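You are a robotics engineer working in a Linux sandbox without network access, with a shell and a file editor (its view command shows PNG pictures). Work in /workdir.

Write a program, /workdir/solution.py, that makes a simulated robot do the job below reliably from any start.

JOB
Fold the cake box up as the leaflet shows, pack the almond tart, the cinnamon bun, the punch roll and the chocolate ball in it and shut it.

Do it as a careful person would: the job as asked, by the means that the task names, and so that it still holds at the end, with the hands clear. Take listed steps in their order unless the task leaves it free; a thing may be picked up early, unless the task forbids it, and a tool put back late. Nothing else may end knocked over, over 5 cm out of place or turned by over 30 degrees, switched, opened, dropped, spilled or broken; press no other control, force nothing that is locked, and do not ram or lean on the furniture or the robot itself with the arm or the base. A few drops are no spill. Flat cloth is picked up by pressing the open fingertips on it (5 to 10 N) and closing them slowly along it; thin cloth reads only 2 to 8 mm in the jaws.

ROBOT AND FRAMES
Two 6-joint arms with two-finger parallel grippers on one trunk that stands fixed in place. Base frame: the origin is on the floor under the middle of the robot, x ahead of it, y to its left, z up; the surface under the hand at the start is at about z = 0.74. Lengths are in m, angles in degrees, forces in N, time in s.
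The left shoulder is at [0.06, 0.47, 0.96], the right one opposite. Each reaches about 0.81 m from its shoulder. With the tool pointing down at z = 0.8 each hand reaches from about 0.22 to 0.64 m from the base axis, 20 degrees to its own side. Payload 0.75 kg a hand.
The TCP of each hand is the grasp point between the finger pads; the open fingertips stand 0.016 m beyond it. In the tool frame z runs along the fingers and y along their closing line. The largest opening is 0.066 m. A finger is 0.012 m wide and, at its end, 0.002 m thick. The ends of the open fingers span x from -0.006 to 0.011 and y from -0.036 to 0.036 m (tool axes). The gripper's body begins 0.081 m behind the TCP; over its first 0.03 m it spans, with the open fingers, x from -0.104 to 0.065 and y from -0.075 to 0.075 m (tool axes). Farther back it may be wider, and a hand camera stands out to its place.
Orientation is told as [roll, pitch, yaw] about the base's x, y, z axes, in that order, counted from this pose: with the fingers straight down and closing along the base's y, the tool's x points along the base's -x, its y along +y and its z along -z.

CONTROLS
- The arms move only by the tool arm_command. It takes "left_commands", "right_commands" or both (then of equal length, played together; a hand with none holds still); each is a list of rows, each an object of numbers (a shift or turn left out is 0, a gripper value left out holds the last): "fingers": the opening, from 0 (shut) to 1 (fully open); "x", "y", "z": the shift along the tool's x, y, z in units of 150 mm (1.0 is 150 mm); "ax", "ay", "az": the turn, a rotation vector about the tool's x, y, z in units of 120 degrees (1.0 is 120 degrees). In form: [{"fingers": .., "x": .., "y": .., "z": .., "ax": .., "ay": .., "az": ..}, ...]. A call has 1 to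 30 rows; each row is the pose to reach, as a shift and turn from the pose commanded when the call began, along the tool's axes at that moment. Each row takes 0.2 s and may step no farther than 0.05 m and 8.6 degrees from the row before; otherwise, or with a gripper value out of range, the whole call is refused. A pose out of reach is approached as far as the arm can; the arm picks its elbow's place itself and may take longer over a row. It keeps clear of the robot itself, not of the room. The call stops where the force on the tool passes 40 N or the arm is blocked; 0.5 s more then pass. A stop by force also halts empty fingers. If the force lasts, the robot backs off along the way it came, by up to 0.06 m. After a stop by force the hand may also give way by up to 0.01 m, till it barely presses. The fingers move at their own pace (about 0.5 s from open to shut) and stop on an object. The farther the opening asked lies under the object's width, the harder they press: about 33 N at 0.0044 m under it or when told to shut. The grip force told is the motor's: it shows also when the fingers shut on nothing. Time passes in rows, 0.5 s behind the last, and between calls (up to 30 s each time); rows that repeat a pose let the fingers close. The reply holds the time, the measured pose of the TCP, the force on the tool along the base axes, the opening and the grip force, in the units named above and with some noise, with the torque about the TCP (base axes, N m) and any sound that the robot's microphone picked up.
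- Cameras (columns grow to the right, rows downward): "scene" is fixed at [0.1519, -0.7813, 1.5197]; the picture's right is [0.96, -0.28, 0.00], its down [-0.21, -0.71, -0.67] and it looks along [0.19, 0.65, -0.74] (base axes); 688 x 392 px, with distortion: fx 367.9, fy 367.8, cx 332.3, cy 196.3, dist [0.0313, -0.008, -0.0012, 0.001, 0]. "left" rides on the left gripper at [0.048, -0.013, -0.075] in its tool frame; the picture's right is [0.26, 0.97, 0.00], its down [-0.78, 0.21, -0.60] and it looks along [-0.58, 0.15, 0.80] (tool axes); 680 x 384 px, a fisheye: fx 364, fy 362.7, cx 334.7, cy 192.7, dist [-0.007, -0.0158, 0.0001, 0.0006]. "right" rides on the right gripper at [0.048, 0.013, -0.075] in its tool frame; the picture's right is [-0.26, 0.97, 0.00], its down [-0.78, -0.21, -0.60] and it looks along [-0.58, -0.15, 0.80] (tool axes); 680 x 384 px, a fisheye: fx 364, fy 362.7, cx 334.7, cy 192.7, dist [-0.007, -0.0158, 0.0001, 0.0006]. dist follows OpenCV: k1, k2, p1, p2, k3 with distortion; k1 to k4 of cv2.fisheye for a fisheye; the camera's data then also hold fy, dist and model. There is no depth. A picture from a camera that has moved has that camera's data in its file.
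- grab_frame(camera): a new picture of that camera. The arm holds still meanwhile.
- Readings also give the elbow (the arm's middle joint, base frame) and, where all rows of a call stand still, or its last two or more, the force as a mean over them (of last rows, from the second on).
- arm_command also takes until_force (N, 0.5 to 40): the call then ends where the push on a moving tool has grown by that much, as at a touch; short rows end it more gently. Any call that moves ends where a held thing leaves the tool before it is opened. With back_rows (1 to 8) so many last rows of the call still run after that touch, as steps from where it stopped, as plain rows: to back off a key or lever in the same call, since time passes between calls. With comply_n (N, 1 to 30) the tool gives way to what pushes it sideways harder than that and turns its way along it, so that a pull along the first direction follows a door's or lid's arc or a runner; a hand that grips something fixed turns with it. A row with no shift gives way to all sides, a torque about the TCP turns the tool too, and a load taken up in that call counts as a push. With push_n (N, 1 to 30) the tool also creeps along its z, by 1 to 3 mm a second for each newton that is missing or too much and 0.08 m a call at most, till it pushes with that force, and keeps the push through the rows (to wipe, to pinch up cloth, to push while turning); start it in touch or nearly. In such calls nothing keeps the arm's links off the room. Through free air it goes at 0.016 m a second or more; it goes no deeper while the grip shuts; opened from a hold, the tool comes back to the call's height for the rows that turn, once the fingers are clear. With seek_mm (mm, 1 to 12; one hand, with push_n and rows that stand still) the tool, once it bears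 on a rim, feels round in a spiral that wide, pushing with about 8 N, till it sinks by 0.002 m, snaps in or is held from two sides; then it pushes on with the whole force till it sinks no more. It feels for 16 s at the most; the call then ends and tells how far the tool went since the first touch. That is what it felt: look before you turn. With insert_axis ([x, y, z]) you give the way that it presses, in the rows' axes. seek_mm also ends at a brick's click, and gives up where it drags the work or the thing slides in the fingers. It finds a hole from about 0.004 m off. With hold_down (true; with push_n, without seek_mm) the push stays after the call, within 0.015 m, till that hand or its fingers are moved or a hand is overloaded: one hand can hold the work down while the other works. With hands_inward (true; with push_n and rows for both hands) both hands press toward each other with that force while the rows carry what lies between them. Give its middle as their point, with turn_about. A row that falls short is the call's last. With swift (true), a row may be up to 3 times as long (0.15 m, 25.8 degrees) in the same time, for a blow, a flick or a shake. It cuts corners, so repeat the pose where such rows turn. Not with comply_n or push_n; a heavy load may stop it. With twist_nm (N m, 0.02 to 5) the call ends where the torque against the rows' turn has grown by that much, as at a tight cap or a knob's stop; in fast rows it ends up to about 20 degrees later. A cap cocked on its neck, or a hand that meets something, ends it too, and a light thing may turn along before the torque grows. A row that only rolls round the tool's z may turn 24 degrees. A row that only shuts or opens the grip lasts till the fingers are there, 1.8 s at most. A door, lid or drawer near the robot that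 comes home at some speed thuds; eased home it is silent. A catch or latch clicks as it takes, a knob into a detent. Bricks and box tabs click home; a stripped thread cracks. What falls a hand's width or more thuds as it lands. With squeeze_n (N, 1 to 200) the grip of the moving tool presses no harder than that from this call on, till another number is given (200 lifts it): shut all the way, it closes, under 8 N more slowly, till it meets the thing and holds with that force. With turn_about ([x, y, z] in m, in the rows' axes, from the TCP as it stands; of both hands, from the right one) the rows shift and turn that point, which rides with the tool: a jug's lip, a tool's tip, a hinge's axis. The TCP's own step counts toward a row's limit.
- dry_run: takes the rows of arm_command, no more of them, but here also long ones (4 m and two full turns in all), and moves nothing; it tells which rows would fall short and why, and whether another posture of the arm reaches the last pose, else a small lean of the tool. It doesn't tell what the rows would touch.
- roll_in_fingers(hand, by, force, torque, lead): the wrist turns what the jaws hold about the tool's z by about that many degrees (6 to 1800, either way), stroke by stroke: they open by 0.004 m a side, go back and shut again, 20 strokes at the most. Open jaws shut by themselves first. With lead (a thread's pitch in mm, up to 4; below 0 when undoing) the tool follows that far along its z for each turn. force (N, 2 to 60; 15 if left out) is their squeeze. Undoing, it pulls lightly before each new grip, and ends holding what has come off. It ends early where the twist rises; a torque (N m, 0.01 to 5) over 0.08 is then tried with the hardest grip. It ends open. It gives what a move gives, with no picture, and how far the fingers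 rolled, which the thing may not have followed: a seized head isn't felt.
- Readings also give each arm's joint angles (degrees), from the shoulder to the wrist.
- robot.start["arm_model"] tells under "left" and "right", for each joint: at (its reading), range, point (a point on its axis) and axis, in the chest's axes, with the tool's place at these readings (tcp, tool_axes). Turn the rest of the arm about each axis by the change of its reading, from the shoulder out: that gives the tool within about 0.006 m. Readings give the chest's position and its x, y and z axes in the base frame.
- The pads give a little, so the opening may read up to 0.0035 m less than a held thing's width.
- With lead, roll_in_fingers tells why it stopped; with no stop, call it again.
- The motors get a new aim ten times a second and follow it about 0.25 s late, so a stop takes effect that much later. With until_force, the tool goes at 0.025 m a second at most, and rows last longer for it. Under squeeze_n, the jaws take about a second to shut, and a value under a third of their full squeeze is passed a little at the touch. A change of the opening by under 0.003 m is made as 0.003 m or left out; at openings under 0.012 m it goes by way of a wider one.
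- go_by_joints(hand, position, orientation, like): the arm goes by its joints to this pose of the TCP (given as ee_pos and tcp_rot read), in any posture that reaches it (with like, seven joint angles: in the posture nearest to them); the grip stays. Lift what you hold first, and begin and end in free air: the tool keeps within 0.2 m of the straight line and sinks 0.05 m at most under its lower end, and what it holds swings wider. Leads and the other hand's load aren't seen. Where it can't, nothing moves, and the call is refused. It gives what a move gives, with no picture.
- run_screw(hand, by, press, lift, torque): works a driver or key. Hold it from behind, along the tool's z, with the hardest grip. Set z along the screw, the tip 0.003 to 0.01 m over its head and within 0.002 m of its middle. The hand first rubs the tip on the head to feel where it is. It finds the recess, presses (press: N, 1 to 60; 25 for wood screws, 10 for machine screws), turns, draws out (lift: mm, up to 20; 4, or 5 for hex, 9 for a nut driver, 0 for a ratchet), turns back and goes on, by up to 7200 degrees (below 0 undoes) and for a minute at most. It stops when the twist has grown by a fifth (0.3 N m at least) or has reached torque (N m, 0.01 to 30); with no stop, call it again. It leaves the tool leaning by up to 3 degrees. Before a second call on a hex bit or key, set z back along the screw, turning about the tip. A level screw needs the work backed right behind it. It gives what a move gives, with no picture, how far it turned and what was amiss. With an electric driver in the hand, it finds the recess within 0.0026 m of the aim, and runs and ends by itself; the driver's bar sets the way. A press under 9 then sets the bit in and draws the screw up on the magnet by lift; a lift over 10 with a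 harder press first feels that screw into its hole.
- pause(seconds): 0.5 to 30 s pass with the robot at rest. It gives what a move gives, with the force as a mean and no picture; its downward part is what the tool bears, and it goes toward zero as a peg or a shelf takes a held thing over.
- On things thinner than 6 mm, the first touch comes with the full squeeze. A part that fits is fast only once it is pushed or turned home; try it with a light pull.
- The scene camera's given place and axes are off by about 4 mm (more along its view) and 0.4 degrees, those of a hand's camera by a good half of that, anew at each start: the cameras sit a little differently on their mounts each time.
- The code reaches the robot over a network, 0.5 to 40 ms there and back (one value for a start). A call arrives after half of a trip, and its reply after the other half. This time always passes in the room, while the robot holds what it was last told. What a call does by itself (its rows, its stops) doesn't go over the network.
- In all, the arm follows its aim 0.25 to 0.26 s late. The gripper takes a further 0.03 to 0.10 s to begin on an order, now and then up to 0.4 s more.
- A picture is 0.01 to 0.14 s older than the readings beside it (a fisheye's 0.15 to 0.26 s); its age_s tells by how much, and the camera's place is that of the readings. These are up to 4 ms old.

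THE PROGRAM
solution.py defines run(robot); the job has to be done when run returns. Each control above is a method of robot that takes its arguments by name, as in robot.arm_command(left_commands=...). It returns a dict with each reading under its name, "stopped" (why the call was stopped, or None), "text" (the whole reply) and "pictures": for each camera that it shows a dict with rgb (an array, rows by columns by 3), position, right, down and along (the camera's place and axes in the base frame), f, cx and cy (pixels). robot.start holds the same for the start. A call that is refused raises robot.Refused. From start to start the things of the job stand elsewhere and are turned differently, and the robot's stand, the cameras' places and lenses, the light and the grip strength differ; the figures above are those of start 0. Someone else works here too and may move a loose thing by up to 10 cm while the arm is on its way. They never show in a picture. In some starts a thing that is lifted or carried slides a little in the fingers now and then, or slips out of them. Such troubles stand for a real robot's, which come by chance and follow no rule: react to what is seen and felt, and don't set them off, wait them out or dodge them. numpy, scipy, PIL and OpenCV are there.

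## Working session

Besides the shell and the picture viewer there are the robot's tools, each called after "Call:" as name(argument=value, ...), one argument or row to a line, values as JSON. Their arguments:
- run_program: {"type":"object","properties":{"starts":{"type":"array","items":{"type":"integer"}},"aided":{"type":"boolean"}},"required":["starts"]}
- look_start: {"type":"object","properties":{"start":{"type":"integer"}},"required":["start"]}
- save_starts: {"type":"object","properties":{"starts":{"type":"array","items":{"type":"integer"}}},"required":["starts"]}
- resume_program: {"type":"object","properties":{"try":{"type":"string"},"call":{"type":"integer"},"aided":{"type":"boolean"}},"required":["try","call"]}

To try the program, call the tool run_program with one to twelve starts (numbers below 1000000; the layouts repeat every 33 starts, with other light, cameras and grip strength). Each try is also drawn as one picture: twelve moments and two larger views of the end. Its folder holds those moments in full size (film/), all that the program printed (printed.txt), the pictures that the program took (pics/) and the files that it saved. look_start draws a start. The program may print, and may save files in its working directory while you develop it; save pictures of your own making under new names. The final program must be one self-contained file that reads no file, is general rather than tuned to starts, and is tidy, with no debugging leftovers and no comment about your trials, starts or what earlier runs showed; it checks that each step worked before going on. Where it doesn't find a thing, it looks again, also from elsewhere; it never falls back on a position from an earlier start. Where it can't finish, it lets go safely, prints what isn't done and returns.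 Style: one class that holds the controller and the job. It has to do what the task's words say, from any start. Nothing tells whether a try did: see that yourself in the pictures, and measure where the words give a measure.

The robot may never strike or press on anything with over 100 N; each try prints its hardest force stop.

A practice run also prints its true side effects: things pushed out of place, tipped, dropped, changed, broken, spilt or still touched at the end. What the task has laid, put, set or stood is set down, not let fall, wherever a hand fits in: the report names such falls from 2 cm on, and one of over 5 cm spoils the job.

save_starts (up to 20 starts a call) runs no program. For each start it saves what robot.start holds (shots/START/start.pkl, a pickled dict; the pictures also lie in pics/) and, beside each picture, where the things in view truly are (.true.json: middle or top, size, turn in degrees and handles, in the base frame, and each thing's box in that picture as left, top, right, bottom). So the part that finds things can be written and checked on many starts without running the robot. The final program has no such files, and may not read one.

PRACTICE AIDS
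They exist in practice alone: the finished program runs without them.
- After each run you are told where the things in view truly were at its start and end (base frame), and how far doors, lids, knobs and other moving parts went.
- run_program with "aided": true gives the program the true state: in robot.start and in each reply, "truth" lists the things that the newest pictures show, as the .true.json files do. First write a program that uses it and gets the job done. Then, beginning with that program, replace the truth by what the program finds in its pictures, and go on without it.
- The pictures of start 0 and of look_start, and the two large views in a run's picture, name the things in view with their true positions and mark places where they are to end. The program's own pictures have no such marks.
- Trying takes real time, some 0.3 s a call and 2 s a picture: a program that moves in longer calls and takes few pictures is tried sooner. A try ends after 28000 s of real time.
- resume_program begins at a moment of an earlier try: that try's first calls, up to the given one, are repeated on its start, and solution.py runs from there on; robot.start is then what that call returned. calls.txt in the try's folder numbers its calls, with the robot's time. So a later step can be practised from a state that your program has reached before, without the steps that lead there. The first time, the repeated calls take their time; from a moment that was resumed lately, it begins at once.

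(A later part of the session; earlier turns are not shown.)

```bash
cd /workdir && sed -n 1,400p job.py
```

```text
from core import *

# For each flap that is lifted off the table: the creases it turns by, its width, and where along it to work.
FLAPS = {'side+': (['side+'], 52.1, 0), 'side-': (['side-'], 52.1, 0), 'inner': (['top', 'inner'], 53.0, 0),
         'wing+': (['wing+'], 44.0, -15), 'wing-': (['wing-'], 44.0, 15), 'flap': (['flap'], 45.4, 0)}
DEPTH = 15.0  # of a pinch over a panel's edge
# For each pastry: length, width, height and its place in the box.
PASTRIES = {'almond tart': (59, 44, 24, (33, -33)), 'cinnamon bun': (54, 53, 26, (-29, 29)),
            'punch roll': (68, 25, 25, (37, 37)), 'chocolate ball': (39, 38, 32, (-38, -38))}
SQUEEZE = 3.2
# Where (x, y, yaw) the box is worked on, so that the arms reach each part of it well.
STATIONS = {'sides': (388, -200, 180), 'ears': (360, -200, 180), 'front': (340, -135, 180), 'lid': (390, -130, 180),
            'far wing': (395, -55, 160), 'packing': (360, 10, 180)}
# Views of the blank that calibrate a hand: where along it to look, the tool's yaw and tilt, and its height.
CALIBRATION = {'right': ((60, 0, (0, 10), 200), (-60, -50, (15, 0), 130), (-60, 50, (-15, -10), 110),
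                         (40, 100, (0, -20), 150), (120, -95, (0, 0), 120), (0, 0, (10, 25), 120)),
               'left': ((-100, -60, (0, 0), 200), (-140, 0, (-20, 0), 130), (-150, -130, (-10, -15), 120),
                        (-150, 50, (-25, 10), 140), (-160, -90, (0, 15), 110), (-130, -20, (-35, -10), 120))}


def family(name):
    """A panel and all that hang on it."""
    return [name] + [m for n in NAMES if PANELS[n][0] == name for m in family(n)]


def settled(angle):
    """Where a crease springs back to from a fold by this angle."""
    return max(0.0, 0.57 * (angle - 11))


def arc(start, end, step):
    return np.linspace(start, end, int(abs(end - start) / step) + 2)[1:]


class Job(Core):
    # ---- the box's frame

    def at(self, point):
        R, t = panel_frames(self.x)['floor']
        return t - EZ + R @ np.array(point, float)

    def along(self, direction):
        return turn(EZ, self.x[BOX + 2]) @ np.array(direction, float)

    def angle(self, *creases):
        return sum(self.x[CREASE[name]] for name in creases)

    def grip(self, hand):
        return self.reading[hand + '_gripper_force']

    # ---- looking at the box

    def locate(self, shot, shift=5.0, yaw=2.0, guesses=({},), doubt=4.0):
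        """Finds the box in a picture, starting from each guess of some creases' angles."""
        find_edges = self.box_edges(shot)
        self.loosen(shift, yaw)
        x, P, fits = self.x, self.P, []
        for guess in guesses:
            self.x, self.P = x.copy(), P.copy()
            for name, angle in guess.items():
                self.expect(name, angle, doubt)
            prior = self.P.copy()
            free = [BOX, BOX + 1, BOX + 2] + [CREASE[name] for name in guess]
            if len(guesses) > 1:
                self.fit(shot, find_edges, 5, free)
            fits.append((self.merit, self.x, prior))
        self.scores = [float(f[0]) for f in fits]  # DEV
        _, best, self.P = max(fits, key=lambda fit: fit[0])
        self.x = np.r_[x[:BOX], best[BOX:SHOT], x[SHOT:]]
        share = self.fit(shot, find_edges)
        self.seen(shot, share, guesses[0])  # DEV
        if share < 0.7:
            self.x, self.P = x, P
        return share >= 0.7

    def overlook(self, hand, target, R, height):
        """Takes the hand to where its camera has a place in view, leaning it as far as is needed to reach there."""
        shoulder = SHOULDER[hand]
        for lean in range(0, 50, 3):
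            axes = turn(unit(np.cross(target - shoulder, EZ)), lean) @ R
            p = np.r_[target[:2], TABLE] + axes @ [0.3, 0, -1] * height / -axes[2, 2]
            p[0] = max(p[0], 240)
            if np.linalg.norm(p - HAND * axes[:, 2] - shoulder) < 580:
                with suppress(Stopped):
                    if abs(self.joints_for(hand, p, axes)[5]) < 170:
                        self.hover(hand, p, axes, height)
                        return True
                break
        return False

    def vantages(self, hand, target, R):
        """Takes the hand to one place after another from which its camera sees the target."""
        for height, spin in ((170, 0), (170, 90), (170, -90), (220, 40), (220, -40), (170, 180), (200, 135), (200, -135)):
            if self.overlook(hand, target, turn(EZ, spin) @ R, height):
                yield

    def seek(self, shot, reach, spin, guesses=({},), doubt=4.0):
        """Finds the box in a picture even if it lies far from where it is thought to be."""
        x = self.x.copy()
        self.x[BOX:BOX + 3], share = self.spot_box(shot, reach, x[BOX + 2] + np.arange(-spin, spin + 1, 3))
        self.log('seek', share, self.x[BOX:BOX + 3])  # DEV
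        if share > 0.15 and self.locate(shot, 10, 3, guesses, doubt):
            return True
        self.x = x
        return False

    def inspect(self, target, R, shift=5.0, yaw=2.0, guesses=({},), doubt=4.0, hand='right'):
        """Finds the box in a picture of a place on it, or failing that from elsewhere."""
        for k, _ in enumerate(self.vantages(hand, target, R)):
            shot = self.photo(hand)
            if self.locate(shot, shift * (1 + k), yaw * (1 + k), guesses, doubt) or k and self.seek(shot, 130, 42, guesses, doubt):
                return
        raise Trouble('the box is not found')

    def find_blank(self):
        """Finds the flat blank with the scene camera, or failing that with the right hand's."""
        self.x[BOX:BOX + 3] = 420, -80, 180
        for attempt, camera in enumerate(('scene', 'scene', 'right', 'right', 'right')):
            if attempt == 1:
                self.park('left')
                self.park('right')
            if camera == 'right':
                self.overlook(camera, np.array([400, 200 * attempt - 800, TABLE]), DOWN, 300)
            if self.seek(self.photo(camera), 360, 180):
                return
        raise Trouble('the blank is not found')

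    def calibrate(self, hand):
        """Learns where a hand and its camera truly are from pictures of its fingers and the blank."""
        shots = []
        for spot, yaw, tilt, height in CALIBRATION[hand] * 2:
            if len(shots) < 5 and self.overlook(hand, self.at([0, spot, 0]), turn([*tilt, 0]) @ turn(EZ, yaw) @ DOWN, height):
                shot = self.photo(hand)
                if len(shots) < 2:
                    self.fit_fingers(shot)
                if self.locate(shot, 0, 0) or self.seek(shot, 130, 42):
                    shots.append(shot)
        if len(shots) < 4:
            raise Trouble(f'the {hand} camera does not see the blank')

    # ---- simple moves

    def leaned(self, hand, p, R):
        """The pose, with the tool leaning toward the shoulder as far as is needed to reach it."""
        shoulder = SHOULDER[hand]
        for lean in range(0, 50, 3):
            axes = turn(unit(np.cross(p - shoulder, EZ)), lean) @ R
            if np.linalg.norm(p - HAND * axes[:, 2] - shoulder) < 588:
                return p, axes
        raise Trouble('a place is out of reach')

    def hover(self, hand, p, R, height=110.0, opening=66):
        """Rises clear of the box and goes over a place."""
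        p0, R0 = self.tool(hand, self.goal[hand])
        if p0[2] < TABLE + 105 or self.gap[hand] != opening:
            above = self.leaned(hand, np.r_[p0[:2], max(p0[2], TABLE + 110)], R0)
            self.move(hand, [(*above, None), (*above, opening)], speed=40)
        q = self.joints_for(hand, *self.leaned(hand, np.r_[p[:2], TABLE + height], R))
        if abs(q - self.goal[hand]).max() > 0.5:
            self.jump(hand, q)

    def park(self, hand):
        """Takes a hand out of the other one's way."""
        q = solve(hand, np.array([300, -400 * SIDE[hand], 1000.0]), DOWN)
        p0, R0 = self.tool(hand, self.goal[hand])
        if p0[2] < TABLE + 150:
            self.move(hand, [(*self.leaned(hand, np.r_[p0[:2], TABLE + 160], R0), None)])
        if abs(q - self.goal[hand]).max() > 0.5:
            self.jump(hand, q)

    def upright(self, hand, p, across):
        """Axes of a tool that points down and closes along a direction, with the wrist turned least."""
        choices = [np.c_[np.cross(s * across, -EZ), s * across, -EZ] for s in (1, -1)]
        joints = [self.joints_for(hand, p, R) for R in choices]
        if joints[0] is None:
            raise Trouble('a place is out of reach')
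        return choices[int(abs(joints[1][5]) < abs(joints[0][5]))]

    def stands_at(self, station):
        off = STATIONS[station] - self.x[BOX:BOX + 3]
        return np.linalg.norm(off[:2]) < 10 and abs(wrap(off[2])) < 4

    def drag(self, place):
        """Slides the flat blank to (x, y) with the right hand's open fingertips pressed on its floor."""
        hand = 'right'
        self.survey()
        for _ in range(5):
            way = np.r_[place - self.x[BOX:BOX + 2], 0]
            if np.linalg.norm(way) < 14:
                return
            R = self.upright(hand, self.at([0, 0, 30]), self.along(EY))
            p = self.at([0, 0, 3.4]) - R @ TIP
            self.hover(hand, p, R)
            with suppress(Stopped):
                self.move(hand, [(p + 22 * EZ, R, 66), (p + 5 * EZ, R, 66)])
                self.move(hand, [(p, R, 66)], speed=3, press=16, wait=1)
                start = self.tool(hand)[0]
                self.move(hand, [(p + way + 4 * unit(way), R, 66)], speed=10, press=16, wait=1)
                self.x[BOX:BOX + 2] += (self.tool(hand)[0] - start)[:2]
                self.note('dragged')  # DEV
            p, R = self.tool(hand)
            self.move(hand, [(p + 6 * EZ, R, 66)], speed=4)
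            self.survey(shift=8, yaw=3)
        raise Trouble('the blank does not slide to its place')

    # ---- folding flaps that lie flat

    def crease(self, name):
        """The point on the table under a flap's crease where it is worked, and the way out over the flap."""
        creases, _, offset = FLAPS[name]
        parent, _, axis, _ = PANELS[creases[0]]
        R, t = panel_frames(self.x)[parent]
        point = np.mean([PANELS[c][1] for c in creases], 0) + offset * np.array(axis)
        return np.r_[(t + R @ [*point, 0])[:2], TABLE], unit(np.cross(EZ, R @ [*axis, 0]))

    def straddle(self, hand, origin, out, outer=False, pitch=0.0):
        """Poses with the fingers closing along `out`: the inner (or outer) fingertip at (u, z), rolled inward."""
        R0 = turn(out, pitch) @ self.upright(hand, origin + 60 * EZ, out)
        side = np.sign(R0[:, 1] @ out) * (1 if outer else -1)

        def pose(u, z, roll, span, opening=None):
            rolled = turn(np.cross(out, EZ), roll) @ R0
            tip = origin + u * out + z * EZ
            return tip - rolled @ (TIP + [0, side * span / 2, 0]), rolled, span if opening is None else opening
        return pose

    def stance(self, name):
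        """Poses with one fingertip `inset` behind a flap's crease and the other beyond the flap."""
        pose = self.straddle('right', *self.crease(name))
        return lambda inset, z, *rest: pose(-inset, z + 3.4, *rest)

    def softness(self, hand):
        """How far a newton lifts the tool."""
        q = self.goal[hand]
        return chain(hand, q + servo_error(hand, q, 1)[0] - servo_error(hand, q)[0])[0][2] - chain(hand, q)[0][2]

    def bear_down(self, hand, pose, force):
        """Comes down onto a pose and presses there until the arm reads this force."""
        self.move(hand, [pose], speed=3, press=0.8 * force, wait=1)
        for _ in range(3):
            missing = force - self.reading[hand + '_contact_force'][2]
            if abs(missing) < 2.5:
                break
            self.move(hand, [pose], press=min(self.press[hand] + 1.2 * missing, 55), steady=True, wait=1)

    def push(self, hand, pose, force, tolerance=1.5):
        """Goes to a pose against a springy load of about this force, pressing more or less until it is there."""
        self.move(hand, [pose], speed=6, spin=4, jaws=4, press=force, wait=1)
        for _ in range(3):
            high = self.tool(hand)[0][2] - pose[0][2]
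            if abs(high) < tolerance or self.press[hand] > force + 12:
                return
            self.move(hand, [pose], press=self.press[hand] + np.clip(high / self.softness(hand), -5, 5), steady=True, wait=1)

    def set_tips(self, pose, inset, span, force, drop):
        """Sets the inner fingertip on the card and the outer one `drop` lower; returns the roll for that."""
        asked = 0.7 * drop
        roll = -np.degrees(asked / span)
        self.move('right', [pose(inset, 25, roll, span), pose(inset, 4, roll, span)])
        self.trim('right')
        self.bear_down('right', pose(inset, 0, roll, span), force)
        for _ in range(3):
            tilt = self.tool('right')[1][2, 1] * np.sign(pose(inset, 0, -10, span)[1][2, 1])
            missing = drop - tilt * self.opening('right')
            if missing < 0.25 or asked > drop + 0.6:
                break
            asked += missing + 0.1
            roll = -np.degrees(asked / span)
            self.pressed(pose(inset, 0, roll, span), wait=1)
        return roll

    def pressed(self, pose, force=None, **options):
        """Moves the right hand on while it presses, easing or adding to the press toward a force."""
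        missing = 0 if force is None else np.clip(force - self.reading['right_contact_force'][2], -14, 3)
        self.move('right', [pose], press=self.press['right'] + missing, steady=True, **options)

    def take_off(self, hand, opening):
        """Eases the press, opens the fingers about the lower one and draws them away along their length."""
        for _ in range(3):
            p, R = self.tool(hand)
            eased = [(p, R, None)] if self.press[hand] > 5 else []
            p = p + 3 * EZ + R[:, 1] * np.clip(R[2, 1] / 0.4, -1, 1) * max(opening - self.opening(hand), 0) / 2
            with suppress(Stopped):
                away = self.leaned(hand, p + 25 * EZ - 50 * R[:, 2], R)
                return self.move(hand, [*eased, (p, R, opening), (p, R, opening), (*away, opening)])
        raise Trouble('a hand is stuck')

    def straighten(self, hand):
        """Opens the fingers and turns the hand upright, both about the lower fingertip, and then lifts it."""
        for _ in range(3):
            p, R = self.tool(hand)
            low = -np.clip(R[2, 1] / 0.15, -1, 1)
            tip = p + R @ (TIP + [0, low * self.opening(hand) / 2, 0]) + 4 * EZ
            upright = turn(0.8 * np.degrees(np.cross(R[:, 2], -EZ))) @ R
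            poses = [(tip + rise * EZ - axes @ (TIP + [0, low * 33, 0]), axes, 66)
                     for rise, axes in ((0, R), (0, R), (3, upright), (60, upright))]
            with suppress(Stopped):
                return self.move(hand, poses[:3] + [(*self.leaned(hand, *poses[3][:2]), 66)])
        raise Trouble('a hand is stuck')

    def follow_tips(self, name):
        """Takes the crease to lie just beyond the inner fingertip, which drags the blank a little."""
        p, R = self.tool('right')
        crease, out = self.crease(name)
        tip = min((p + R @ (TIP + [0, s * self.opening('right') / 2, 0]) - crease) @ out for s in (1, -1))
        self.x[BOX:BOX + 2] += np.clip(tip + 6, -8, 8) * out[:2]

    def roll_up(self, pose, inset, span, squeeze):
        """Rolls the hand about its inner fingertip, so that the outer one lifts the edge that it bears on."""
        for roll, force in ((14, 24), (26, 23), (36, 22), (45, 22)):
            if roll > 20 and self.grip('right') < 5:
                squeeze -= 3.1
            self.pressed(pose(inset, 0, roll, span - roll / 15, squeeze), force, spin=4)
            self.note('rolled', name=self.doing)  # DEV

    def roll_back(self, pose, inset):
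        self.pressed(pose(inset, 0, 44, self.opening('right') + 5), 12, jaws=8)
        self.pressed(pose(inset, 0, 40, 66), jaws=7)
        self.pressed(pose(inset, 0, 12, 66), 10)

    def prise(self, name, attempt):
        """Lifts a flat flap: its edge is squeezed toward a fingertip behind the crease, and the hand rolls."""
        width, inset = FLAPS[name][1], 7.5
        self.hover('right', *self.stance(name)(inset, 0, 0, 55)[:2], 70)
        self.locate(self.photo('right'), 1, 0.3)
        pose = self.stance(name)
        roll = self.set_tips(pose, inset, width + inset + 4, 27, (1.6, 2.0, 1.2)[attempt % 3])
        self.note('down', name=name)  # DEV
        span, squeeze = width + inset - 1.5, width + inset - 3.5
        for _ in range(3):
            self.pressed(pose(inset, 0, roll, span, squeeze), wait=1)
            self.note('squeeze', name=name)  # DEV
            if self.grip('right') > 6:
                break
            squeeze -= 3.1
        self.roll_up(pose, inset, span, squeeze)
        self.roll_back(pose, inset)

    def lever(self, name):
        """Folds a flap whose edge stands off the table: closes on it as far as it gives way, then rolls."""
        creases, width, _ = FLAPS[name]
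        pose, inset, angle = self.stance(name), 5 + 4 * len(creases), self.angle(*creases)
        self.hover('right', *pose(inset, 0, 0, 55)[:2])
        span = width * np.cos(np.radians(angle)) + inset
        self.set_tips(pose, inset, min(66, span + 6), 24, 0)
        self.note('down', name=name)  # DEV
        span += 1
        while span > 0.66 * width + inset and self.grip('right') < 5:
            span -= 3.2
            self.pressed(pose(inset, 0, 0, span + 0.5, span), wait=1)
            self.note('closed', name=name)  # DEV
        if self.grip('right') >= 5:
            self.roll_up(pose, inset, self.opening('right'), span)
            return self.roll_back(pose, inset)
        self.pressed(pose(inset, 0, 0, inset + 3), jaws=3.5, wait=1)
        self.note('slid', name=name)  # DEV
        # The lid's flap is folded no farther than it has to be, since its spring holds the lid shut.
        for roll, force in ((16, 22), (3, 19)) if name == 'flap' else ((22, 22), (45, 19), (3, 19)):
            self.pressed(pose(inset, 0, roll, inset + 3 - roll / 15), force)
            self.note('rolled', name=name)  # DEV
        self.pressed(pose(inset, 0, 0, 45), jaws=10)

    def lift_flap(self, name):
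        creases, width, _ = FLAPS[name]
        self.doing = name  # DEV
        angles, failed = [self.angle(*creases)], 0
        for _ in range(10):
            guesses = [{crease: angle / len(creases) for crease in creases} for angle in angles]
            self.inspect(*self.stance(name)(7, 0, 0, 55)[:2], guesses=guesses, doubt=6 / len(creases))
            angle, angles = self.angle(*creases), range(0, 73, 12)
            if angle > (43 if name == 'flap' else 52):
                return
            with suppress(Stopped):
                if angle < 9:
                    failed += 1
                    self.prise(name, failed - 1)
                else:
                    self.lever(name)
            self.follow_tips(name)
            self.straighten('right')
        raise Trouble(f'the {name} does not come up')

    # ---- folding flaps that stand

    def held(self, hand, name, spot, toward, end, offset=0.0, signs=(1, -1)):
        """Poses of a hand that pinches a panel at a spot, with its fingers along `toward`.

        Their share runs from 0, the box as it is, to 1, with the entries of the state that `end` gives as (from, to).
        """
        x, z = self.x.copy(), np.r_[toward, 0.0]

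        def grasp(sign):
            def pose(share, back=0.0, opening=0.0, lift=0.0, lag=0.0):
                for i, (first, last) in end.items():
                    x[i] = first + share * (last - first)
                R, t = panel_frames(x)[name]
                # With lag the hand turns back about the outer fingertip, and opens to leave the edge room.
                axes = R @ turn([*PANELS[name][2], 0], -lag) @ np.c_[np.cross(sign * EZ, z), sign * EZ, z]
                gap = lag and 4 + 23 * np.sin(np.radians(lag))
                tip = t + R @ (np.r_[spot, -1 if lag else offset] - back * z) + lift * EZ
```

```bash
cd /workdir && sed -n 400,760p job.py
```

```text
                tip = t + R @ (np.r_[spot, -1 if lag else offset] - back * z) + lift * EZ
                return tip - axes @ (TIP - [0, sign * gap / 2, 0]), axes, opening + gap
            return pose

        def twist(pose):
            joints = [self.joints_for(hand, *pose(share)[:2]) for share in np.linspace(0, 1, 8)]
            return np.inf if any(q is None for q in joints) else abs(np.unwrap([q[5] for q in joints], period=360)).max()
        best = min(map(grasp, signs), key=twist)
        if twist(best) > 172:
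            raise Trouble('a place is out of reach')
        return best

    def pinch(self, hand, pose, gap):
        self.hover(hand, *pose(0, 60)[:2])
        self.move(hand, [pose(0, 40, gap), pose(0, 0, gap)])
        self.trim(hand, 1.5, 2)
        self.move(hand, [pose(0)], wait=2, squeeze_n=200)
        self.note('pinched', hand)  # DEV
        if not 0.35 < self.opening(hand) < 9:
            raise Stopped('the fingers have not got the card')

    def bend(self, name, spot, toward, start, most, gap, deepest=None, tilt=0.0):
        """Pinches a standing panel and turns it past upright, so that it springs back to about upright.

        Where the table stops the hand, the outer fingertip alone presses the panel on to `deepest`.
        A tilt presses the box's far edge on the table, which keeps the box from turning along.
        Returns whether the fingers had the panel.
        """
        turned = self.held('right', name, spot, toward, {CREASE[name]: (start, most)})
        corner, tilted, press, done = self.at([*PANELS[name][1], 0]), turn(self.along(EX), tilt), 0 if tilt else 3, False

        def pose(angle, **options):
            p, R, opening = turned((angle - start) / (most - start), **options)
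            return corner + tilted @ (p - corner) + 0.5 * abs(tilt) * EZ, tilted @ R, opening
        with suppress(Stopped):
            self.pinch('right', turned, gap)
            self.move('right', [pose(angle) for angle in [start, *arc(start, most, 6.2)]], spin=7, press=press)
            self.note('bent')  # DEV
            if deepest:
                slack = [pose(most + 4, lag=12), pose(most + 14, lag=35), pose(deepest - 7, lag=deepest - 108)]
                self.move('right', slack[:1], press=12, jaws=3.1)
                self.note('slack')  # DEV
                self.move('right', slack[1:], speed=6, spin=5, press=12, jaws=3.1)
                self.note('lagged')  # DEV
                self.push('right', pose(deepest, lag=deepest - 100), 12)
                self.note(f'flat {self.press["right"]:.0f}')  # DEV
                self.move('right', slack[::-1], speed=6, spin=5, press=10, jaws=3.1)
                self.move('right', [pose(most - 3)], press=press, wait=1)
                self.note('again')  # DEV
            rest = settled(deepest or most)
            self.move('right', [*map(pose, arc(most - 3, rest, 6.2)), turned((rest - start) / (most - start))], spin=7, press=press)
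            done = True
        self.take_off('right', 24)
        return done

    def fold_wall(self, name, deepest=160, least=82):
        """Folds a side, a wing or the lid's flap up from flat."""
        _, point, axis, _ = PANELS[name]
        out = np.array([-axis[1], axis[0]])
        spot = point + FLAPS[name][2] * np.array(axis) + (FLAPS[name][1] - DEPTH) * out
        self.lift_flap(name)
        for attempt in range(4):
            self.bend(name, spot, -out, max(self.angle(name), 77), 135, 44, deepest + 3 * attempt)
            guesses = [{name: angle, **dict.fromkeys(family(name)[1:], ears)} for angle, ears in ((87, -25), (72, 0))]
            self.inspect(*self.stance(name)(7, 0, 0, 55)[:2], guesses=guesses, doubt=8)
            if self.angle(name) > least:
                return
        raise Trouble(f'the {name} does not stay up')

    def fold_ear(self, name):
        """Turns an ear or heel of a standing side inward."""
        sx, sy = np.sign(PANELS[name][1])
        angles, bent = (-35, -10), False
        for _ in range(5):
            p = self.at([75 * sx, 90 * sy, 0])
            R = self.upright('right', p + 100 * EZ, self.along([0.8 * sy, 0.6 * sx, 0]))
            self.inspect(p, R, 8, 4, [{name: angle} for angle in angles], 10)
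            if bent and self.angle(name) > 66:
                return
            start = max(self.angle(name), -15)
            bent = self.bend(name, (119.5 * sx, 120 * sy), (-sx, 0), start, 162, 50, tilt=3 * sy)
            angles = (80, 60, 35) if bent else (80, 55, 25, -10, -35)
        raise Trouble(f'the {name} does not stay in')

    def carry(self, station, name='side-'):
        """Takes the box to a station: the right hand by a standing side, or the left by the locked front."""
        hand = 'left' if name == 'front' else 'right'
        for _ in range(4):
            if self.stands_at(station):
                return
            origin, place = self.x[BOX:BOX + 3].copy(), np.array(STATIONS[station], float)
            place[2] = origin[2] + wrap(place[2] - origin[2])
            end = {BOX + i: (origin[i], place[i]) for i in range(3)}
            if name == 'front':
                self.park('right')
                pose = self.held(hand, name, (0, -124), (0, 1), end, offset=2.3)
            else:
                s, stands = np.sign(PANELS[name][1][0]), np.clip(self.angle(name), 82, 89)
                pose = self.held(hand, name, (119 * s, 0), (-s, 0), {**end, CREASE[name]: (stands, stands)})
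            with suppress(Stopped):
                self.pinch(hand, pose, 30)
                self.move(hand, [pose(share, lift=3) for share in np.linspace(0, 1, 4)] + [pose(1)], speed=15, spin=4, wait=1)
                self.x[BOX:BOX + 3] = place
                self.note('carried', hand)  # DEV
            self.take_off(hand, 24)
            self.park('left')
            self.survey()
        raise Trouble('the box does not come to its place')

    def survey(self, middle=70, **options):
        p = self.at([0, middle, 0])
        self.inspect(p, self.upright('right', p + 100 * EZ, self.along(EY)), **options)

    # ---- the front wall

    def hold_floor(self, hand, lean):
        """Presses the box's floor with one hand, which leans to its own side to leave room for the other."""
        s = SIDE[hand]
        R = turn(self.along(EX), -s * lean) @ np.c_[self.along(-s * EY), self.along(-s * EX), -EZ]
        p = self.at([0, 22 * s, 5]) - R @ TIP
        self.hover(hand, p, R, 130)
        self.move(hand, [(p + 20 * EZ, R, 66), (p + 5 * EZ, R, 66)])
        self.bear_down(hand, (p, R, 66), 20)

    def raise_front(self):
        """Lifts the front wall by the inner wall, which leaves both of them standing off the table."""
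        fold = self.angle('top', 'inner')
        end = {CREASE['front']: (self.angle('front'), 80), CREASE['top']: (fold / 2, 6), CREASE['inner']: (fold / 2, 6)}
        pose = self.held('left', 'inner', (0, -176), (0, 1), end)
        self.pinch('left', pose, 36)
        self.move('left', [pose(share) for share in arc(0, 1, 0.1)], wait=1)
        self.note('raised', 'left')  # DEV
        self.move('left', [pose(share) for share in arc(1, 0.5, 0.1)])

    def roll_front(self):
        """One left fingertip rolls the inner wall over the ears and down, while the other backs the front wall."""
        origin, out, x = self.at([30, -87.1, 0]), self.along(-EY), self.x.copy()

        def pose(front, fold, depth, back=0.0, shut=False):
            x[[CREASE['front'], CREASE['top'], CREASE['inner']]] = front, fold / 2, fold / 2
            R, t = panel_frames(x)['inner']
            tip = t + R @ [0, -143.9 - depth, -1 - back] - origin
            lean = min(48, 180 - front - fold / 2)
            slope, wall = np.radians([lean, front])
            span = ((tip[2] - 1) * np.cos(wall) - tip @ out * np.sin(wall) + 2.5) / np.sin(wall + slope)
            span = max(span, 36) if front < 70 else span
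            # Toward the end the hand leans aside, to leave room for the other.
            straddle = self.straddle('left', origin, out, pitch=-np.interp(fold, (125, 178), (0, 20)))
            return straddle(tip @ out, tip[2], -lean, span, 0 if shut else span)
        start = self.angle('front'), self.angle('top', 'inner'), 21
        self.hover('left', *pose(*start, 25)[:2], 130)
        self.move('left', [pose(*start, 25)])
        for front, fold, depth in (start, (60, 60, 22), (80, 66, 23), (88, 76, 24), (89, 100, 26), (89, 125, 28), (89, 150, 28),
                                   (89, 165, 23), (90, 178, 17)):
            self.push('left', pose(max(front, start[0]), max(fold, start[1]), depth), 3 if 70 < fold < 160 else 0)
            self.note(f'sleeve {fold:.0f} press {self.press["left"]:.0f}', 'left')  # DEV
        # Tabs that catch on the floor are drawn up over it.
        for depth, force in ((16, 0), (14, -8), (12, -14)):
            self.move('left', [pose(90, 180, depth, shut=True)], wait=2, press=force, squeeze_n=18)
            self.note('shut', 'left')  # DEV
            if 3 < self.opening('left') < 7:
                return self.move('left', [pose(90, 180, depth + 1, shut=True)], wait=1, press=7, squeeze_n=6)
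        raise Stopped('the inner wall is not down')

    def lock_front(self, clicks):
        """Presses on the wall's top with the back of a right finger, until the count of clicks is reached."""
        pose = self.straddle('right', self.at([-45, -84, 0]), self.along(-EY))
        self.take_off('right', 66)
        self.hover('right', *pose(-60, 0, 66, 0)[:2], opening=0)
        self.move('right', [pose(15, 85, 66, 0), pose(15, 67, 66, 0)], speed=15)
        self.trim('right', 1.5, 1)
        with suppress(Stopped):
            for force in (14, 21, 27, 32):
                if self.clicks < clicks:
                    self.bear_down('right', pose(15, 58, 66, 0), force)
                    self.note(f'ridge {self.grip("left")}')  # DEV
        self.move('right', [pose(15, 62, 66, 0), pose(10, 80, 66, 0), pose(-80, 115, 66, 0)])

    def fold_front(self):
        """Stands the front wall up and locks the inner wall, while the right hand holds the box down."""
        self.hold_floor('right', 35)
        for _ in range(7):
            rolls, clicks = self.angle('front') > 22, self.clicks + 2
            with suppress(Stopped):
                self.roll_front() if rolls else self.raise_front()
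                if rolls and self.clicks < clicks:
                    self.lock_front(clicks)
            if not self.press['right']:
                self.hold_floor('right', 35)
            self.take_off('left', 30 if self.clicks >= clicks or not rolls else 66)
            self.note('off', 'left')  # DEV
            states = ((90, 180), (75, 150), (60, 120), (50, 100), (36, 60), (36, 42)) if rolls else ((36, 42), (20, 42), (2, 50))
            guesses = [{'front': front, 'top': fold / 2, 'inner': fold / 2} for front, fold in states]
            self.inspect(self.at([0, -110, 0]), self.upright('left', self.at([0, -110, 100]), self.along(EY)),
                         guesses=guesses, doubt=5, hand='left')
            if self.angle('front') > 84 and self.angle('top', 'inner') > 165 and self.clicks >= clicks - 1:
                break
        else:
            raise Trouble('the front wall does not lock')
        for name in ('front', 'top', 'inner', 'ear+', 'ear-', 'side+', 'side-'):
            self.expect(name, 89.5, 0.5)
        self.take_off('right', 66)
        self.park('left')
        self.survey()

    # ---- the lid

    def raise_lid(self):
        """Lifts the lid by a wing until the back wall is upright, and lets it sink back to where it stays."""
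        for _ in range(4):
            with suppress(Stopped):
                self.hold_floor('left', 28)
                self.note('held', 'left')  # DEV
                pose = self.held('right', 'wing-', (-109, 232), unit([1, -1]), {CREASE['back']: (self.angle('back'), 92)}, signs=(-1,))
                self.pinch('right', pose, 30)
                self.move('right', [pose(share) for share in arc(0, 1, 0.07)], wait=1)
                self.note('raised')  # DEV
                self.move('right', [pose(share) for share in arc(1, 0.5, 0.07)], wait=1)
                self.note('lowered')  # DEV
            self.take_off('right', 30)
            self.take_off('left', 66)
            self.park('left')
            self.survey(guesses=[{'back': back, 'lid': -1} for back in (20, 32, 10, 0)])
            if self.angle('back') > 10:
                return
        raise Trouble('the back wall does not come up')

    def lid_point(self, wall, lid, flap, name, y):
        """Where (Y, Z) in the box's frame the outer face of the lid or its flap lies at these angles."""
        x = np.zeros(SIZE)
        x[[CREASE['back'], CREASE['lid'], CREASE['flap']]] = wall, lid, flap
        R, t = panel_frames(x)[name]
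        return (t + R @ [0, y, -1])[1:] - [0, TABLE]

    def lower_lid(self):
        """One right fingertip gets under the lid's end, pushes the lid over and holds it down by its middle."""
        straddle = self.straddle('right', self.at([0, 0, 0]), self.along(EY), outer=True)

        def push(wall, lid, reach=21, lean=0, span=66):
            if wall + lid >= 90:
                return straddle(*self.lid_point(wall, lid, 0, 'lid', 307 - reach), -lean, span)
            lean = np.clip(0.7 * (70 - wall - lid), 0, 35)
            return straddle(*(self.lid_point(wall, lid, 0, 'lid', 307) - (reach + lean / 4) * turn(EZ, lean)[1::-1, 0]), -lean, span)
        wall, lid = self.angle('back'), self.angle('lid')
        p, R, _ = push(wall, lid)
        p = p + 12 * unit(self.along(EY) - R[:, 2] * (R[:, 2] @ self.along(EY)))
        self.hover('right', p - 90 * R[:, 2], R, p[2] - TABLE + 90)
        self.move('right', [(p, R, 66)])
        self.note('forked')  # DEV
        self.move('right', [push(angle, lid) for angle in arc(wall, 90, 6)], speed=15, wait=1)
        self.note('upright')  # DEV
        # The other finger passes over the flap's edge before the hand slides back along the lid.
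        self.move('right', [push(90, angle, 20, angle) for angle in arc(max(lid, 0), 45, 5)], speed=12, wait=1)
        self.note('45')  # DEV
        self.move('right', [push(90, 45 + 21 * share, 20 + 64 * share, 45, 66 - 50 * share ** 2)
                            for share in arc(0, 1, 0.1)], speed=10, jaws=8, wait=1)
        self.note('66')  # DEV

    def tuck_lid(self):
        """The left hand forks the lid's end and tucks the flap in, while the right one backs the box."""
        flap, origin, back = self.angle('flap'), self.at([0, 0, 0]), self.along(EY)
        fork, stop = self.straddle('left', origin, back, outer=True), self.straddle('right', origin, back)

        def press(lid, reach, lean, span=66):
            return fork(*self.lid_point(88, lid, 0, 'lid', 307 - reach), lean, span)

        def tuck(lid, fold, reach, touch):
            tip = self.lid_point(88, lid, fold, 'lid', 307 - reach)
            across = tip - self.lid_point(88, lid, fold, 'flap', 307 + touch)
            return fork(*tip, np.degrees(np.arctan2(across[1], across[0])), np.linalg.norm(across))
        p, R, _ = press(64, 20, 12)
        self.hover('left', p - 30 * back, R, 180)
        self.move('left', [(p + 10 * EZ, R, 66), press(71, 20, 12)], speed=12, wait=1)
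        self.note('taken', 'left')  # DEV
        p, R = self.tool('right')
        self.move('right', [(p + 15 * EZ, R, 16), stop(105, 75, -45, 16), stop(105, 38, -45, 16)])
        self.move('right', [stop(89, 38, -45, 16)], speed=6, wait=1)
        self.trim('right', 1.5, 2)
        self.note('backed')  # DEV
        for share in arc(0, 1, 0.26):
            self.move('left', [tuck(72, flap + share * (102 - flap), 20 + 15 * share, 34 - 11 * share)], speed=4, spin=4, jaws=3.1, wait=1)
            self.note('tucking', 'left')  # DEV
        self.trim('left')
        self.note('tucked', 'left')  # DEV
        self.move('left', [tuck(79, 100, 35, 22)], speed=3, wait=1)
        self.note('entered', 'left')  # DEV
        self.move('left', [press(81, 33, 14)], speed=4, spin=4, jaws=7, wait=1)
        self.note('freed', 'left')  # DEV
        for lid, force in ((87, 2), (91, 4)):
            self.move('left', [press(lid, 31, 5)], speed=5, spin=4, press=force, wait=1)
            self.note(f'home {lid}', 'left')  # DEV

    def shut_lid(self):
        for _ in range(4):
            with suppress(Stopped):
                self.lower_lid()
                self.tuck_lid()
            self.take_off('left', 66)
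            self.park('left')
            self.take_off('right', self.gap['right'])
            self.note('off')  # DEV
            self.call('pause', seconds=5)
            states = ((90, 90, 90), (88, 75, 80), (70, 55, 55), (50, 45, 55), (35, 25, 55), (20, 0, 55))
            self.survey(0, guesses=[dict(zip(('back', 'lid', 'flap'), state)) for state in states], doubt=6)
            if self.angle('back') > 80 and self.angle('back', 'lid') > 174:
                return
        raise Trouble('the lid does not stay shut')

    # ---- the pastries

    def scan(self, x, yaw):
        """Sweeps the table with the hand cameras for the missing pastries and for free room."""
        scores = {name: 0.55 for name in PASTRIES if name not in self.places}
        for y in (330, 190, 50, -80, -220):
            hand, other = HANDS[::1 if y > 0 else -1]
            if y < 0 and min(scores.values(), default=1) > 0.7:
                break
            self.park(other)
            if self.overlook(hand, np.array([x, y, TABLE]), turn(EZ, yaw * SIDE[hand]) @ DOWN, 260):
                shot = self.photo(hand)
                self.bare = np.maximum(self.bare, self.colours(shot, MAP_CORNER, MAP_SHAPE, MAP_STEP, 0)['bare'])
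                for name in scores:
                    place, score = self.spot_pastry(shot, name, np.array([460, y]), 265)
                    if score > scores[name]:
                        scores[name], self.places[name] = score, place
        self.log('scan', {n[:5]: (round(v, 2), self.places.get(n)) for n, v in scores.items()})  # DEV

    def look_at(self, name):
        """Looks closely at where a pastry was last seen; returns the hand that has found it there, if any."""
        for _ in range(3):
            target = np.r_[self.places[name][:2], TABLE]
            far = {hand: np.linalg.norm((target - SHOULDER[hand])[:2]) for hand in HANDS}
            hand, other = HANDS[::1 if far['left'] < max(680, far['right']) else -1]
            self.park(other)
            for _ in self.vantages(hand, target, turn(EZ, (90 if target[0] < 300 else 30) * SIDE[hand]) @ DOWN):
                shot = self.photo(hand)
                place, score = self.spot_pastry(shot, name, target, 30)
                self.seen_pastry(shot, name, place, score)  # DEV
                if score > 0.55 and abs(place[:2] - target[:2]).max() < 22:
                    self.places[name] = place
                    return hand
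                place, score = self.spot_pastry(shot, name, target, 140)
                if score > 0.65:
                    self.places[name] = place
                    break
            else:
                return None
        return None

    def find(self, name):
        """Finds a pastry, searching the table if it is not where it was; returns the hand that is best placed for it."""
        for sweep in (None, (400, 90), (480, 40), (320, 110)):
            if sweep:
                self.places.pop(name, None)
                self.scan(*sweep)
            hand = name in self.places and self.look_at(name)
            if hand:
                return hand
        raise Trouble(f'the {name} is not found')

    def room(self, point, but):
```

```bash
cd /workdir && sed -n 760,980p job.py; cat dev.py; cat lg.sh; cat merge.py
```

```text
    def room(self, point, but):
        """How far a point lies from the box's walls, once they stand, and from all pastries but one."""
        gaps = [np.linalg.norm(point[:2] - place[:2]) - PASTRIES[name][0] / 2 for name, place in self.places.items() if name != but]
        if self.angle('front') > 45:
            gaps.append(abs(abs(self.in_box(point)).max() - 83) - 8)
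        return min(gaps, default=200)

    def in_box(self, point):
        return (point[:2] - self.x[BOX:BOX + 2]) @ turn(EZ, self.x[BOX + 2])[:2, :2]

    def off_side(self, point, margin=0.0):
        """How far a point lies outside the part of the table where pastries wait, clear of the work and in easy reach."""
        card = self.in_box(point) - EDGE_PLACE[:, :2] if self.angle('front') < 45 else np.array([[200.0, 0]])
        misses = [175 - point[1], 265 - point[0], np.linalg.norm(point[:2] - SHOULDER['left'][:2]) - 590,
                  50 - np.linalg.norm(card, axis=1).min()]
        return np.maximum(np.array(misses) + margin, 0).sum()

    def grasps(self, hand, name):
        """The ways to grip a pastry across its width, as (cost, TCP, axes, opening), the best first."""
        length, width, height = PASTRIES[name][:3]
        centre, is_round, found = np.r_[self.places[name][:2], TABLE + height / 2], length < width + 5, []
        outward = np.cross(unit(np.r_[(centre - SHOULDER[hand])[:2], 0]), EZ)
        for spin in range(0, 360, 20) if is_round else (55, 70, 90, 110, 125, 235, 250, 270, 290, 305):
            across = turn(EZ, self.places[name][2] + spin) @ EX
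            for lean in range(0, 46, 3):
                R = turn(EY if centre[0] < 270 else outward, lean) @ np.c_[np.cross(across, -EZ), across, -EZ]
                slant = abs(R[2, 1])
                gap = min(66, width + np.clip(30 - 55 * slant, 10, 22))
                depth = (height / 2 - 4 + 3 * slant - gap / 2 * slant) / -R[2, 2]
                p = centre - R @ (TIP - depth * EZ)
                if self.reaches(hand, p, R):
                    room = min(self.room(centre + s * (gap / 2 + 9) * across, name) for s in (1, -1))
                    cost = 80 * slant + 0.5 * lean + 4 * max(20 - room, 0) + (0 if is_round else abs(spin % 180 - 90)) \
                        + 0.05 * abs(self.joints_for(hand, p, R)[5]) + 100 * (R[2, 0] > 0.6)
                    found.append((cost, p, R, gap))
                    break
        return sorted(found, key=lambda grasp: grasp[0])

    def take(self, hand, name, p, R, gap):
        """Makes sure that a pastry is still there, and closes the fingers gently on it."""
        self.hover(hand, p + 90 * R[:, 2] / R[2, 2], R)
        self.move(hand, [(p + 45 * R[:, 2] / R[2, 2], R, gap)])
        shot = self.photo(hand)
        place, score = self.spot_pastry(shot, name, self.places[name], 30)
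        self.seen_pastry(shot, name, place, score)  # DEV
        if score < 0.35 or np.linalg.norm((place - self.places[name])[:2]) > 12:
            return False
        self.move(hand, [(p - 6 * R[:, 2], R, gap), (p, R, gap)], wait=1)
        self.trim(hand, 2, 1)
        for wait in (9, 2, 2, 2):
            before = self.opening(hand)
            self.move(hand, [(p, R, 0)], steady=True, wait=wait, squeeze_n=SQUEEZE)
            self.note('gripped', hand)  # DEV
            if wait < 9 and before - self.opening(hand) < 1:
                break
        return self.holds(hand, name)

    def transfer(self, hand, name, grasp, way, spot):
        """Carries a pastry along (TCP, axes) poses and sets it down at the last, which puts it at `spot`."""
        try:
            if self.take(hand, name, *grasp):
                for poses, speed, place in ((way[:1], 25, self.places[name]), (way[1:-1], 25, spot), (way[-1:], 5, spot)):
                    self.move(hand, [(*pose, 0) for pose in poses], speed=speed, wait=1, again=0)
                    self.note('carrying', hand)  # DEV
                    if not self.holds(hand, name):
                        break
                    self.places[name][:2] = place[:2]
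        except Stopped:
            here, R = self.tool(hand)
            self.places[name][:2] = here[:2]
            if self.holds(hand, name) and here[2] > way[-1][0][2] + 8:
                with suppress(Stopped):
                    self.move(hand, [(np.r_[here[:2], way[-1][0][2]], R, 0)], speed=8, wait=1)
        p, R = self.tool(hand, self.goal[hand])
        gap = min(66, max(self.opening(hand), PASTRIES[name][1]) + 8)
        self.move(hand, [(p, R, gap)], steady=True, wait=2)
        self.move(hand, [(p - 30 * R[:, 2], R, gap), (*self.leaned(hand, p - 30 * R[:, 2] + 60 * EZ, R), gap)], squeeze_n=200)

    def holds(self, hand, name):
        return abs(self.opening(hand) - PASTRIES[name][1] + 2) < 12 and self.grip(hand) > 0.3 * SQUEEZE

    def set_aside(self, hand, name, attempt):
        """Moves a pastry to free room among the waiting ones, or as near to there as this hand gets."""
        centre = self.places[name][:2].copy()
        free = cv2.erode(filled(self.bare, 2), np.ones((7, 7)), borderValue=0) > 0.5
        spots = [spot for spot in MAP_CORNER + MAP_STEP * np.argwhere(free) if self.room(spot, name) > 58]
        spots.sort(key=lambda spot: 10 * self.off_side(spot, 25) + np.linalg.norm(spot - centre))
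        grasps = self.grasps(hand, name)
        for _, p, R, gap in grasps[attempt:] + grasps[:attempt]:
            for spot in spots:
                end = p + np.r_[spot - centre, 1]
                if self.reaches(hand, end, R):
                    self.log('aside', name, hand, centre, spot, R[2], gap)  # DEV
                    way = [(p + 40 * EZ, R), (end + 40 * EZ, R), (end + 8 * EZ, R), (end, R)]
                    return self.transfer(hand, name, (p, R, gap), way, spot)
        raise Trouble(f'the {name} is out of reach')

    def stow(self, name):
        """Sets a pastry into its corner of the box, with the fingers closing along the diagonal."""
        corner = np.array([*PASTRIES[name][3], 0])
        centre, spot, plans = np.r_[self.places[name][:2], TABLE], self.at(corner), []
        for cost, p, R, gap in self.grasps('left', name):
            for across in (self.along(corner), self.along(-corner)):
                spin = wrap(np.degrees(np.arctan2(across[1], across[0]) - np.arctan2(R[1, 1], R[0, 1])))
                end, axes = spot + turn(EZ, spin) @ (p - centre) + 3 * EZ, turn(EZ, spin) @ R
                first, last = self.joints_for('left', p, R), self.joints_for('left', end + 62 * EZ, axes)
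                if last is not None and abs(last[5]) < 165 and abs(last[5] - first[5]) < 170:
                    plans.append((cost + 0.1 * abs(spin), p, R, gap, end, axes))
        if not plans:
            raise Trouble('the box is out of reach')
        _, p, R, gap, end, axes = min(plans, key=lambda plan: plan[0])
        # The pastry stays low until it nears the box's wall.
        middle = self.at([0, 0, 0])
        near = p + max(0, 1 - 170 / np.linalg.norm((p - middle)[:2])) * np.r_[(middle - p)[:2], 0]
        way = [(p + 40 * EZ, R), (near + 40 * EZ, R), (near + 66 * EZ, R), (near + 66 * EZ, R), (end + 63 * EZ, axes),
               (end + 8 * EZ, axes), (end, axes)]
        self.transfer('left', name, (p, R, gap), way, spot)

    def clear_away(self, name):
        """Brings a pastry to where it waits for the box."""
        for attempt in range(6):
            hand = self.find(name)
            if not self.off_side(self.places[name]):
                return
            self.set_aside(hand, name, attempt // 2)
        raise Trouble(f'the {name} stays in the way')

    def pack(self, name):
        for attempt in range(7):
            if abs(self.in_box(self.places[name])).max() > 80:
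                self.park('right')
                self.inspect(self.at([0, -20, 0]), turn(EZ, -30) @ DOWN, hand='left')
            hand = self.find(name)
            place = self.in_box(self.places[name])
            if np.linalg.norm(place - PASTRIES[name][3]) < 20:
                return
            if abs(place).max() > 80 and self.off_side(self.places[name], -25):
                self.set_aside(hand, name, attempt // 2)
            else:
                self.stow(name)
        raise Trouble(f'the {name} does not get into the box')

    # ---- the job

    def prepare(self):
        self.find_blank()
        for hand, other in (HANDS[::-1], HANDS):
            self.park(other)
            self.calibrate(hand)
        self.scan(400, 90)
        for name in PASTRIES:
            self.clear_away(name)
        self.park('left')
        x, y, yaw = STATIONS['sides']
        self.drag(np.array([x - 0.6 * max(wrap(self.x[BOX + 2] - yaw), 0), np.clip(self.x[BOX + 1], y - 50, y)]))

    def fold_sides(self):
        self.fold_wall('side+')
        self.carry('sides', 'side+')
        self.fold_wall('side-')

    def fold_front_ears(self):
        self.carry('ears')
        self.fold_ear('ear+')
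        self.fold_ear('ear-')

    def fold_front_walls(self):
        self.lift_flap('inner')
        self.carry('front')
        self.fold_front()

    def fold_back_ears(self):
        self.fold_ear('heel+')
        self.fold_ear('heel-')

    def fold_lid_flaps(self):
        self.carry('lid')
        self.lift_flap('flap')
        self.fold_wall('wing+', 166)
        self.carry('far wing')
        self.fold_wall('wing-', 166)

    def fold_back_wall(self):
        self.carry('front', 'front')
        self.raise_lid()

    def pack_pastries(self):
        self.carry('packing', 'front')
        for name in PASTRIES:
            self.pack(name)

    def shut_box(self):
        self.park('left')
        self.survey()
        self.shut_lid()

    def steps(self):
        return [self.prepare, self.fold_sides, self.fold_front_ears, self.fold_front_walls, self.fold_back_ears,
                self.fold_lid_flaps, self.fold_back_wall, self.pack_pastries, self.shut_box]

    def withdraw(self):
        """Lets go of whatever the hands touch and takes them away."""
        for hand in HANDS:
            with suppress(Trouble):
                if self.tool(hand)[0][2] < TABLE + 150:
                    self.take_off(hand, 66)
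            with suppress(Trouble):
                self.park(hand)

    def run(self):
        steps = self.steps()
        try:
            while steps:
                steps[0]()
                steps.pop(0)
        except Trouble as trouble:
            print(f'Stopped because {trouble}. Not done:', ', '.join(step.__name__.replace('_', ' ') for step in steps))
        self.withdraw()
from job import *
import pickle,os,glob,time
np.set_printoptions(precision=1,suppress=True,linewidth=220)
TN={'front':'front wall','top':'wall top','inner':'inner wall','back':'back wall','lid':'lid','flap':'lid flap','side+':'right side','side-':'left side','ear+':'right front ear','ear-':'left front ear','heel+':'right back ear','heel-':'left back ear','wing+':'right lid wing','wing-':'left lid wing'}
import builtins
def print(*a,**k):
    with open('log.txt','a') as f: builtins.print(*a,**k,file=f)
say=builtins.print
class Dev(Job):
    def log(s,*a): print(f'[{s.calls}]',*a)
    def T(s): return {t['name']:t for t in getattr(s,'reply',s.reading).get('truth',[])}
    def true_angles(s):
        T=s.T();return {k:T['cake box '+v]['now'] for k,v in TN.items() if 'cake box '+v in T}
    def true_x(s):
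        T=s.T();x=s.x.copy()
        for k,v in s.true_angles().items(): x[CREASE[k]]=v
        F=panel_frames(np.r_[np.zeros(BOX+3),x[BOX+3:]]);a=[];b=[]
        PV={'side+':(83.5,0),'side-':(-83.5,0),'front':(0,-87.1),'back':(0,87.1),'lid':(0,139.3),'top':(0,-139.2),'flap':(0,307)}
        for k,v in PV.items():
            t=T.get('cake box '+TN[k])
            if k in('lid','flap') and 'cake box back wall' not in T and abs(x[CREASE['flap']])>5: continue
            if t: R,o=F[k];a.append((R@[*v,0]+o)[:2]);b.append(1000*np.array(t['pivot'][:2]))
        if 'cake box' in T: a.append([0,0]);b.append(1000*np.array(T['cake box']['centre'][:2]))
        if len(a)<2: return x
        a=np.array(a)@[1,1j];b=np.array(b)@[1,1j]
        r=((b-b.mean())*np.conj(a-a.mean())).sum();r/=abs(r);o=b.mean()-r*a.mean()
        x[BOX:BOX+3]=[o.real,o.imag,x[BOX+2]+wrap(np.degrees(np.angle(r))-x[BOX+2])];return x
    def watch(s,tag=''):
        s.photo('scene');s.note('watch '+tag)
    def true_places(s):
        if not hasattr(s,'places'): s.places={}
        for n,t in s.T().items():
            if n in PASTRIES: s.places[n]=np.array([t['centre'][0]*1000,t['centre'][1]*1000,t['yaw']])
    def track(s): s.x=s.true_x()
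    def note(s,tag,hand='right',name=None):
        x=s.true_x();p,Rt=s.tool(hand);op=s.opening(hand);r=s.reading;a=s.true_angles();F=np.array(r[hand+'_contact_force'])
        tips=[p+Rt@(TIP+[0,k*op/2,0]) for k in (1,-1)];extra=[l for l in r['text'].split('\n') if not l.startswith(('left','right','chest','time','stop'))]
        if name in FLAPS:
            cr=FLAPS[name][0];parent,_,ax,_=PANELS[cr[0]];R,t=panel_frames(x)[parent];c=t+R@[*np.mean([PANELS[k][1] for k in cr],0),0];u=unit(np.cross(EZ,R@[*ax,0.]))
            tips=sorted([(round(float((v-c)@u),1),round(float(v[2]-TABLE),1)) for v in tips])
            print(f'[{s.calls}] {name} {tag}: in {tips[0]} out {tips[1]} op {op:.1f} g {s.grip(hand)} F {F@u:.0f},{F[2]:.0f} |',*[a.get(n) for n in (['front']+cr if name=='inner' else cr)],*extra)
        else:
            R,t=panel_frames(x)['floor'];b=s.T().get('cake box',{})
            print(f'[{s.calls}] {tag}: tips',*[(v-t)@R+EZ for v in tips],f'op {op:.1f} g {s.grip(hand)} F',np.round(F@R),'| box',x[BOX:BOX+3],b.get('tilt',''),' '.join(f'{k} {v:.0f}' for k,v in a.items() if (k in name if name else abs(v)>2 and k not in getattr(s,'quiet',()))),*extra)
    def seen(s,shot,share,creases=()):
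        x=s.true_x();a=s.true_angles()
        print(f'[{s.calls}] see {shot["name"]} {share:.2f} box',s.x[BOX:BOX+3],'err',(s.x-x)[BOX:BOX+3],{k:(round(s.angle(k)),round(a.get(k,-99))) for k in CREASE if k in creases or abs(s.angle(k)-a.get(k,s.angle(k)))>3},s.scores if len(getattr(s,'scores',[]))>1 else '')
        s.draw(shot)
    def seen_pastry(s,shot,name,place,score):
        t=s.T().get(name);print(f'[{s.calls}] pastry {name} {shot["name"]} {score:.2f}',place,'err',place-np.r_[1000*np.array(t['centre'][:2]),t['yaw']] if t else '', t.get('tilt','') if t else '')
    def play(s,first=0,last=99):
        t0=time.time();done=[]
        try:
            for step in s.steps()[first:last]:
                print('==',step.__name__);step();s.save(step.__name__);done.append(f'{s.calls}')
        except Trouble as e: print('TROUBLE',e);say('TROUBLE in',step.__name__,e,'call',s.calls)
        say('checkpoints',*done,'real',int(time.time()-t0))
        s.withdraw()
    def draw(s,shot,tag=''):
        im=(255*(shot['rgb'][...,::-1]/255.)**0.8).astype(np.uint8);im=cv2.resize(im,None,fx=2,fy=2,interpolation=cv2.INTER_CUBIC)
        here,n,off,found=s.debug
        for u,v,o,f in zip(here,n,off,found):
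            cv2.circle(im,tuple(np.int32(u*2+.5)),3,(0,200,0) if f and abs(o)<1.5 else (0,0,255) if f else (255,0,0),-1)
        cv2.putText(im,str(s.calls),(5,40),0,1.4,(0,255,0),3)
        cv2.imwrite(f'fit_{s.calls:04d}{tag}.jpg',im)
    def photo(s,name):
        shot=super().photo(name);pickle.dump((shot,s.x.copy(),s.P.copy(),s.true_x(),s.T()),open(f'shot_{s.calls:04d}.pkl','wb'));return shot
    def save(s,tag=''):
        d={k:v for k,v in s.__dict__.items() if k not in('robot',)};pickle.dump(d,open(f'state_{s.calls}.pkl','wb'));print('checkpoint',tag,s.calls,'t',s.reading['time'])
    def load(s,run,call):
        d=pickle.load(open(glob.glob(f'/workdir/runs/{run:03d}_*/state_{call}.pkl')[0],'rb'));s.__dict__.update(d)
        if len(s.x)==58:
            s.x=np.insert(s.x,52,0.);s.x[SHOT:]=0;P=np.zeros((59,59));P[:52,:52]=s.P[:52,:52];P[52,52]=1e-4;P[53:,53:]=np.eye(6);s.P=P
#!/bin/bash
# lg.sh run from to [pattern] [width]
awk -v a=$2 -v b=$3 '{ if (match($0,/^\[[0-9]+\]/)) {n=substr($0,2,RLENGTH-2)+0; if (n>=a && n<=b) print} }' runs/$1/log.txt | grep -E "${4:-.}" | sed -E 's/ +/ /g; s/\[ /[/g; s/([0-9]\.[0-9])[0-9]{4,}/\1/g' | cut -c1-${5:-200}
import re,sys
def clean(t): return ''.join(l for l in t.splitlines(True) if not l.rstrip().endswith('# DEV'))
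core,job=clean(open('/workdir/core.py').read()),clean(open('/workdir/job.py').read())
chead,cbody=core.split('class Core:\n')
jhead,jbody=job.split('class Job(Core):\n')
jhead=jhead.replace('from core import *\n\n','')
doc='''"""Folds a cake box up from its flat blank, packs four pastries in it and shuts it."""\n'''
cls='class Job:\n    """Keeps an estimate of the arms, the cameras and the box, fitted to pictures, and does the job with it."""\n\n'
out=doc+chead+jhead+cls+cbody.rstrip('\n')+'\n\n'+jbody.rstrip('\n')+'\n\n\ndef run(robot):\n    Job(robot).run()\n'
open(sys.argv[1] if len(sys.argv)>1 else '/workdir/final.py','w').write(out)
```

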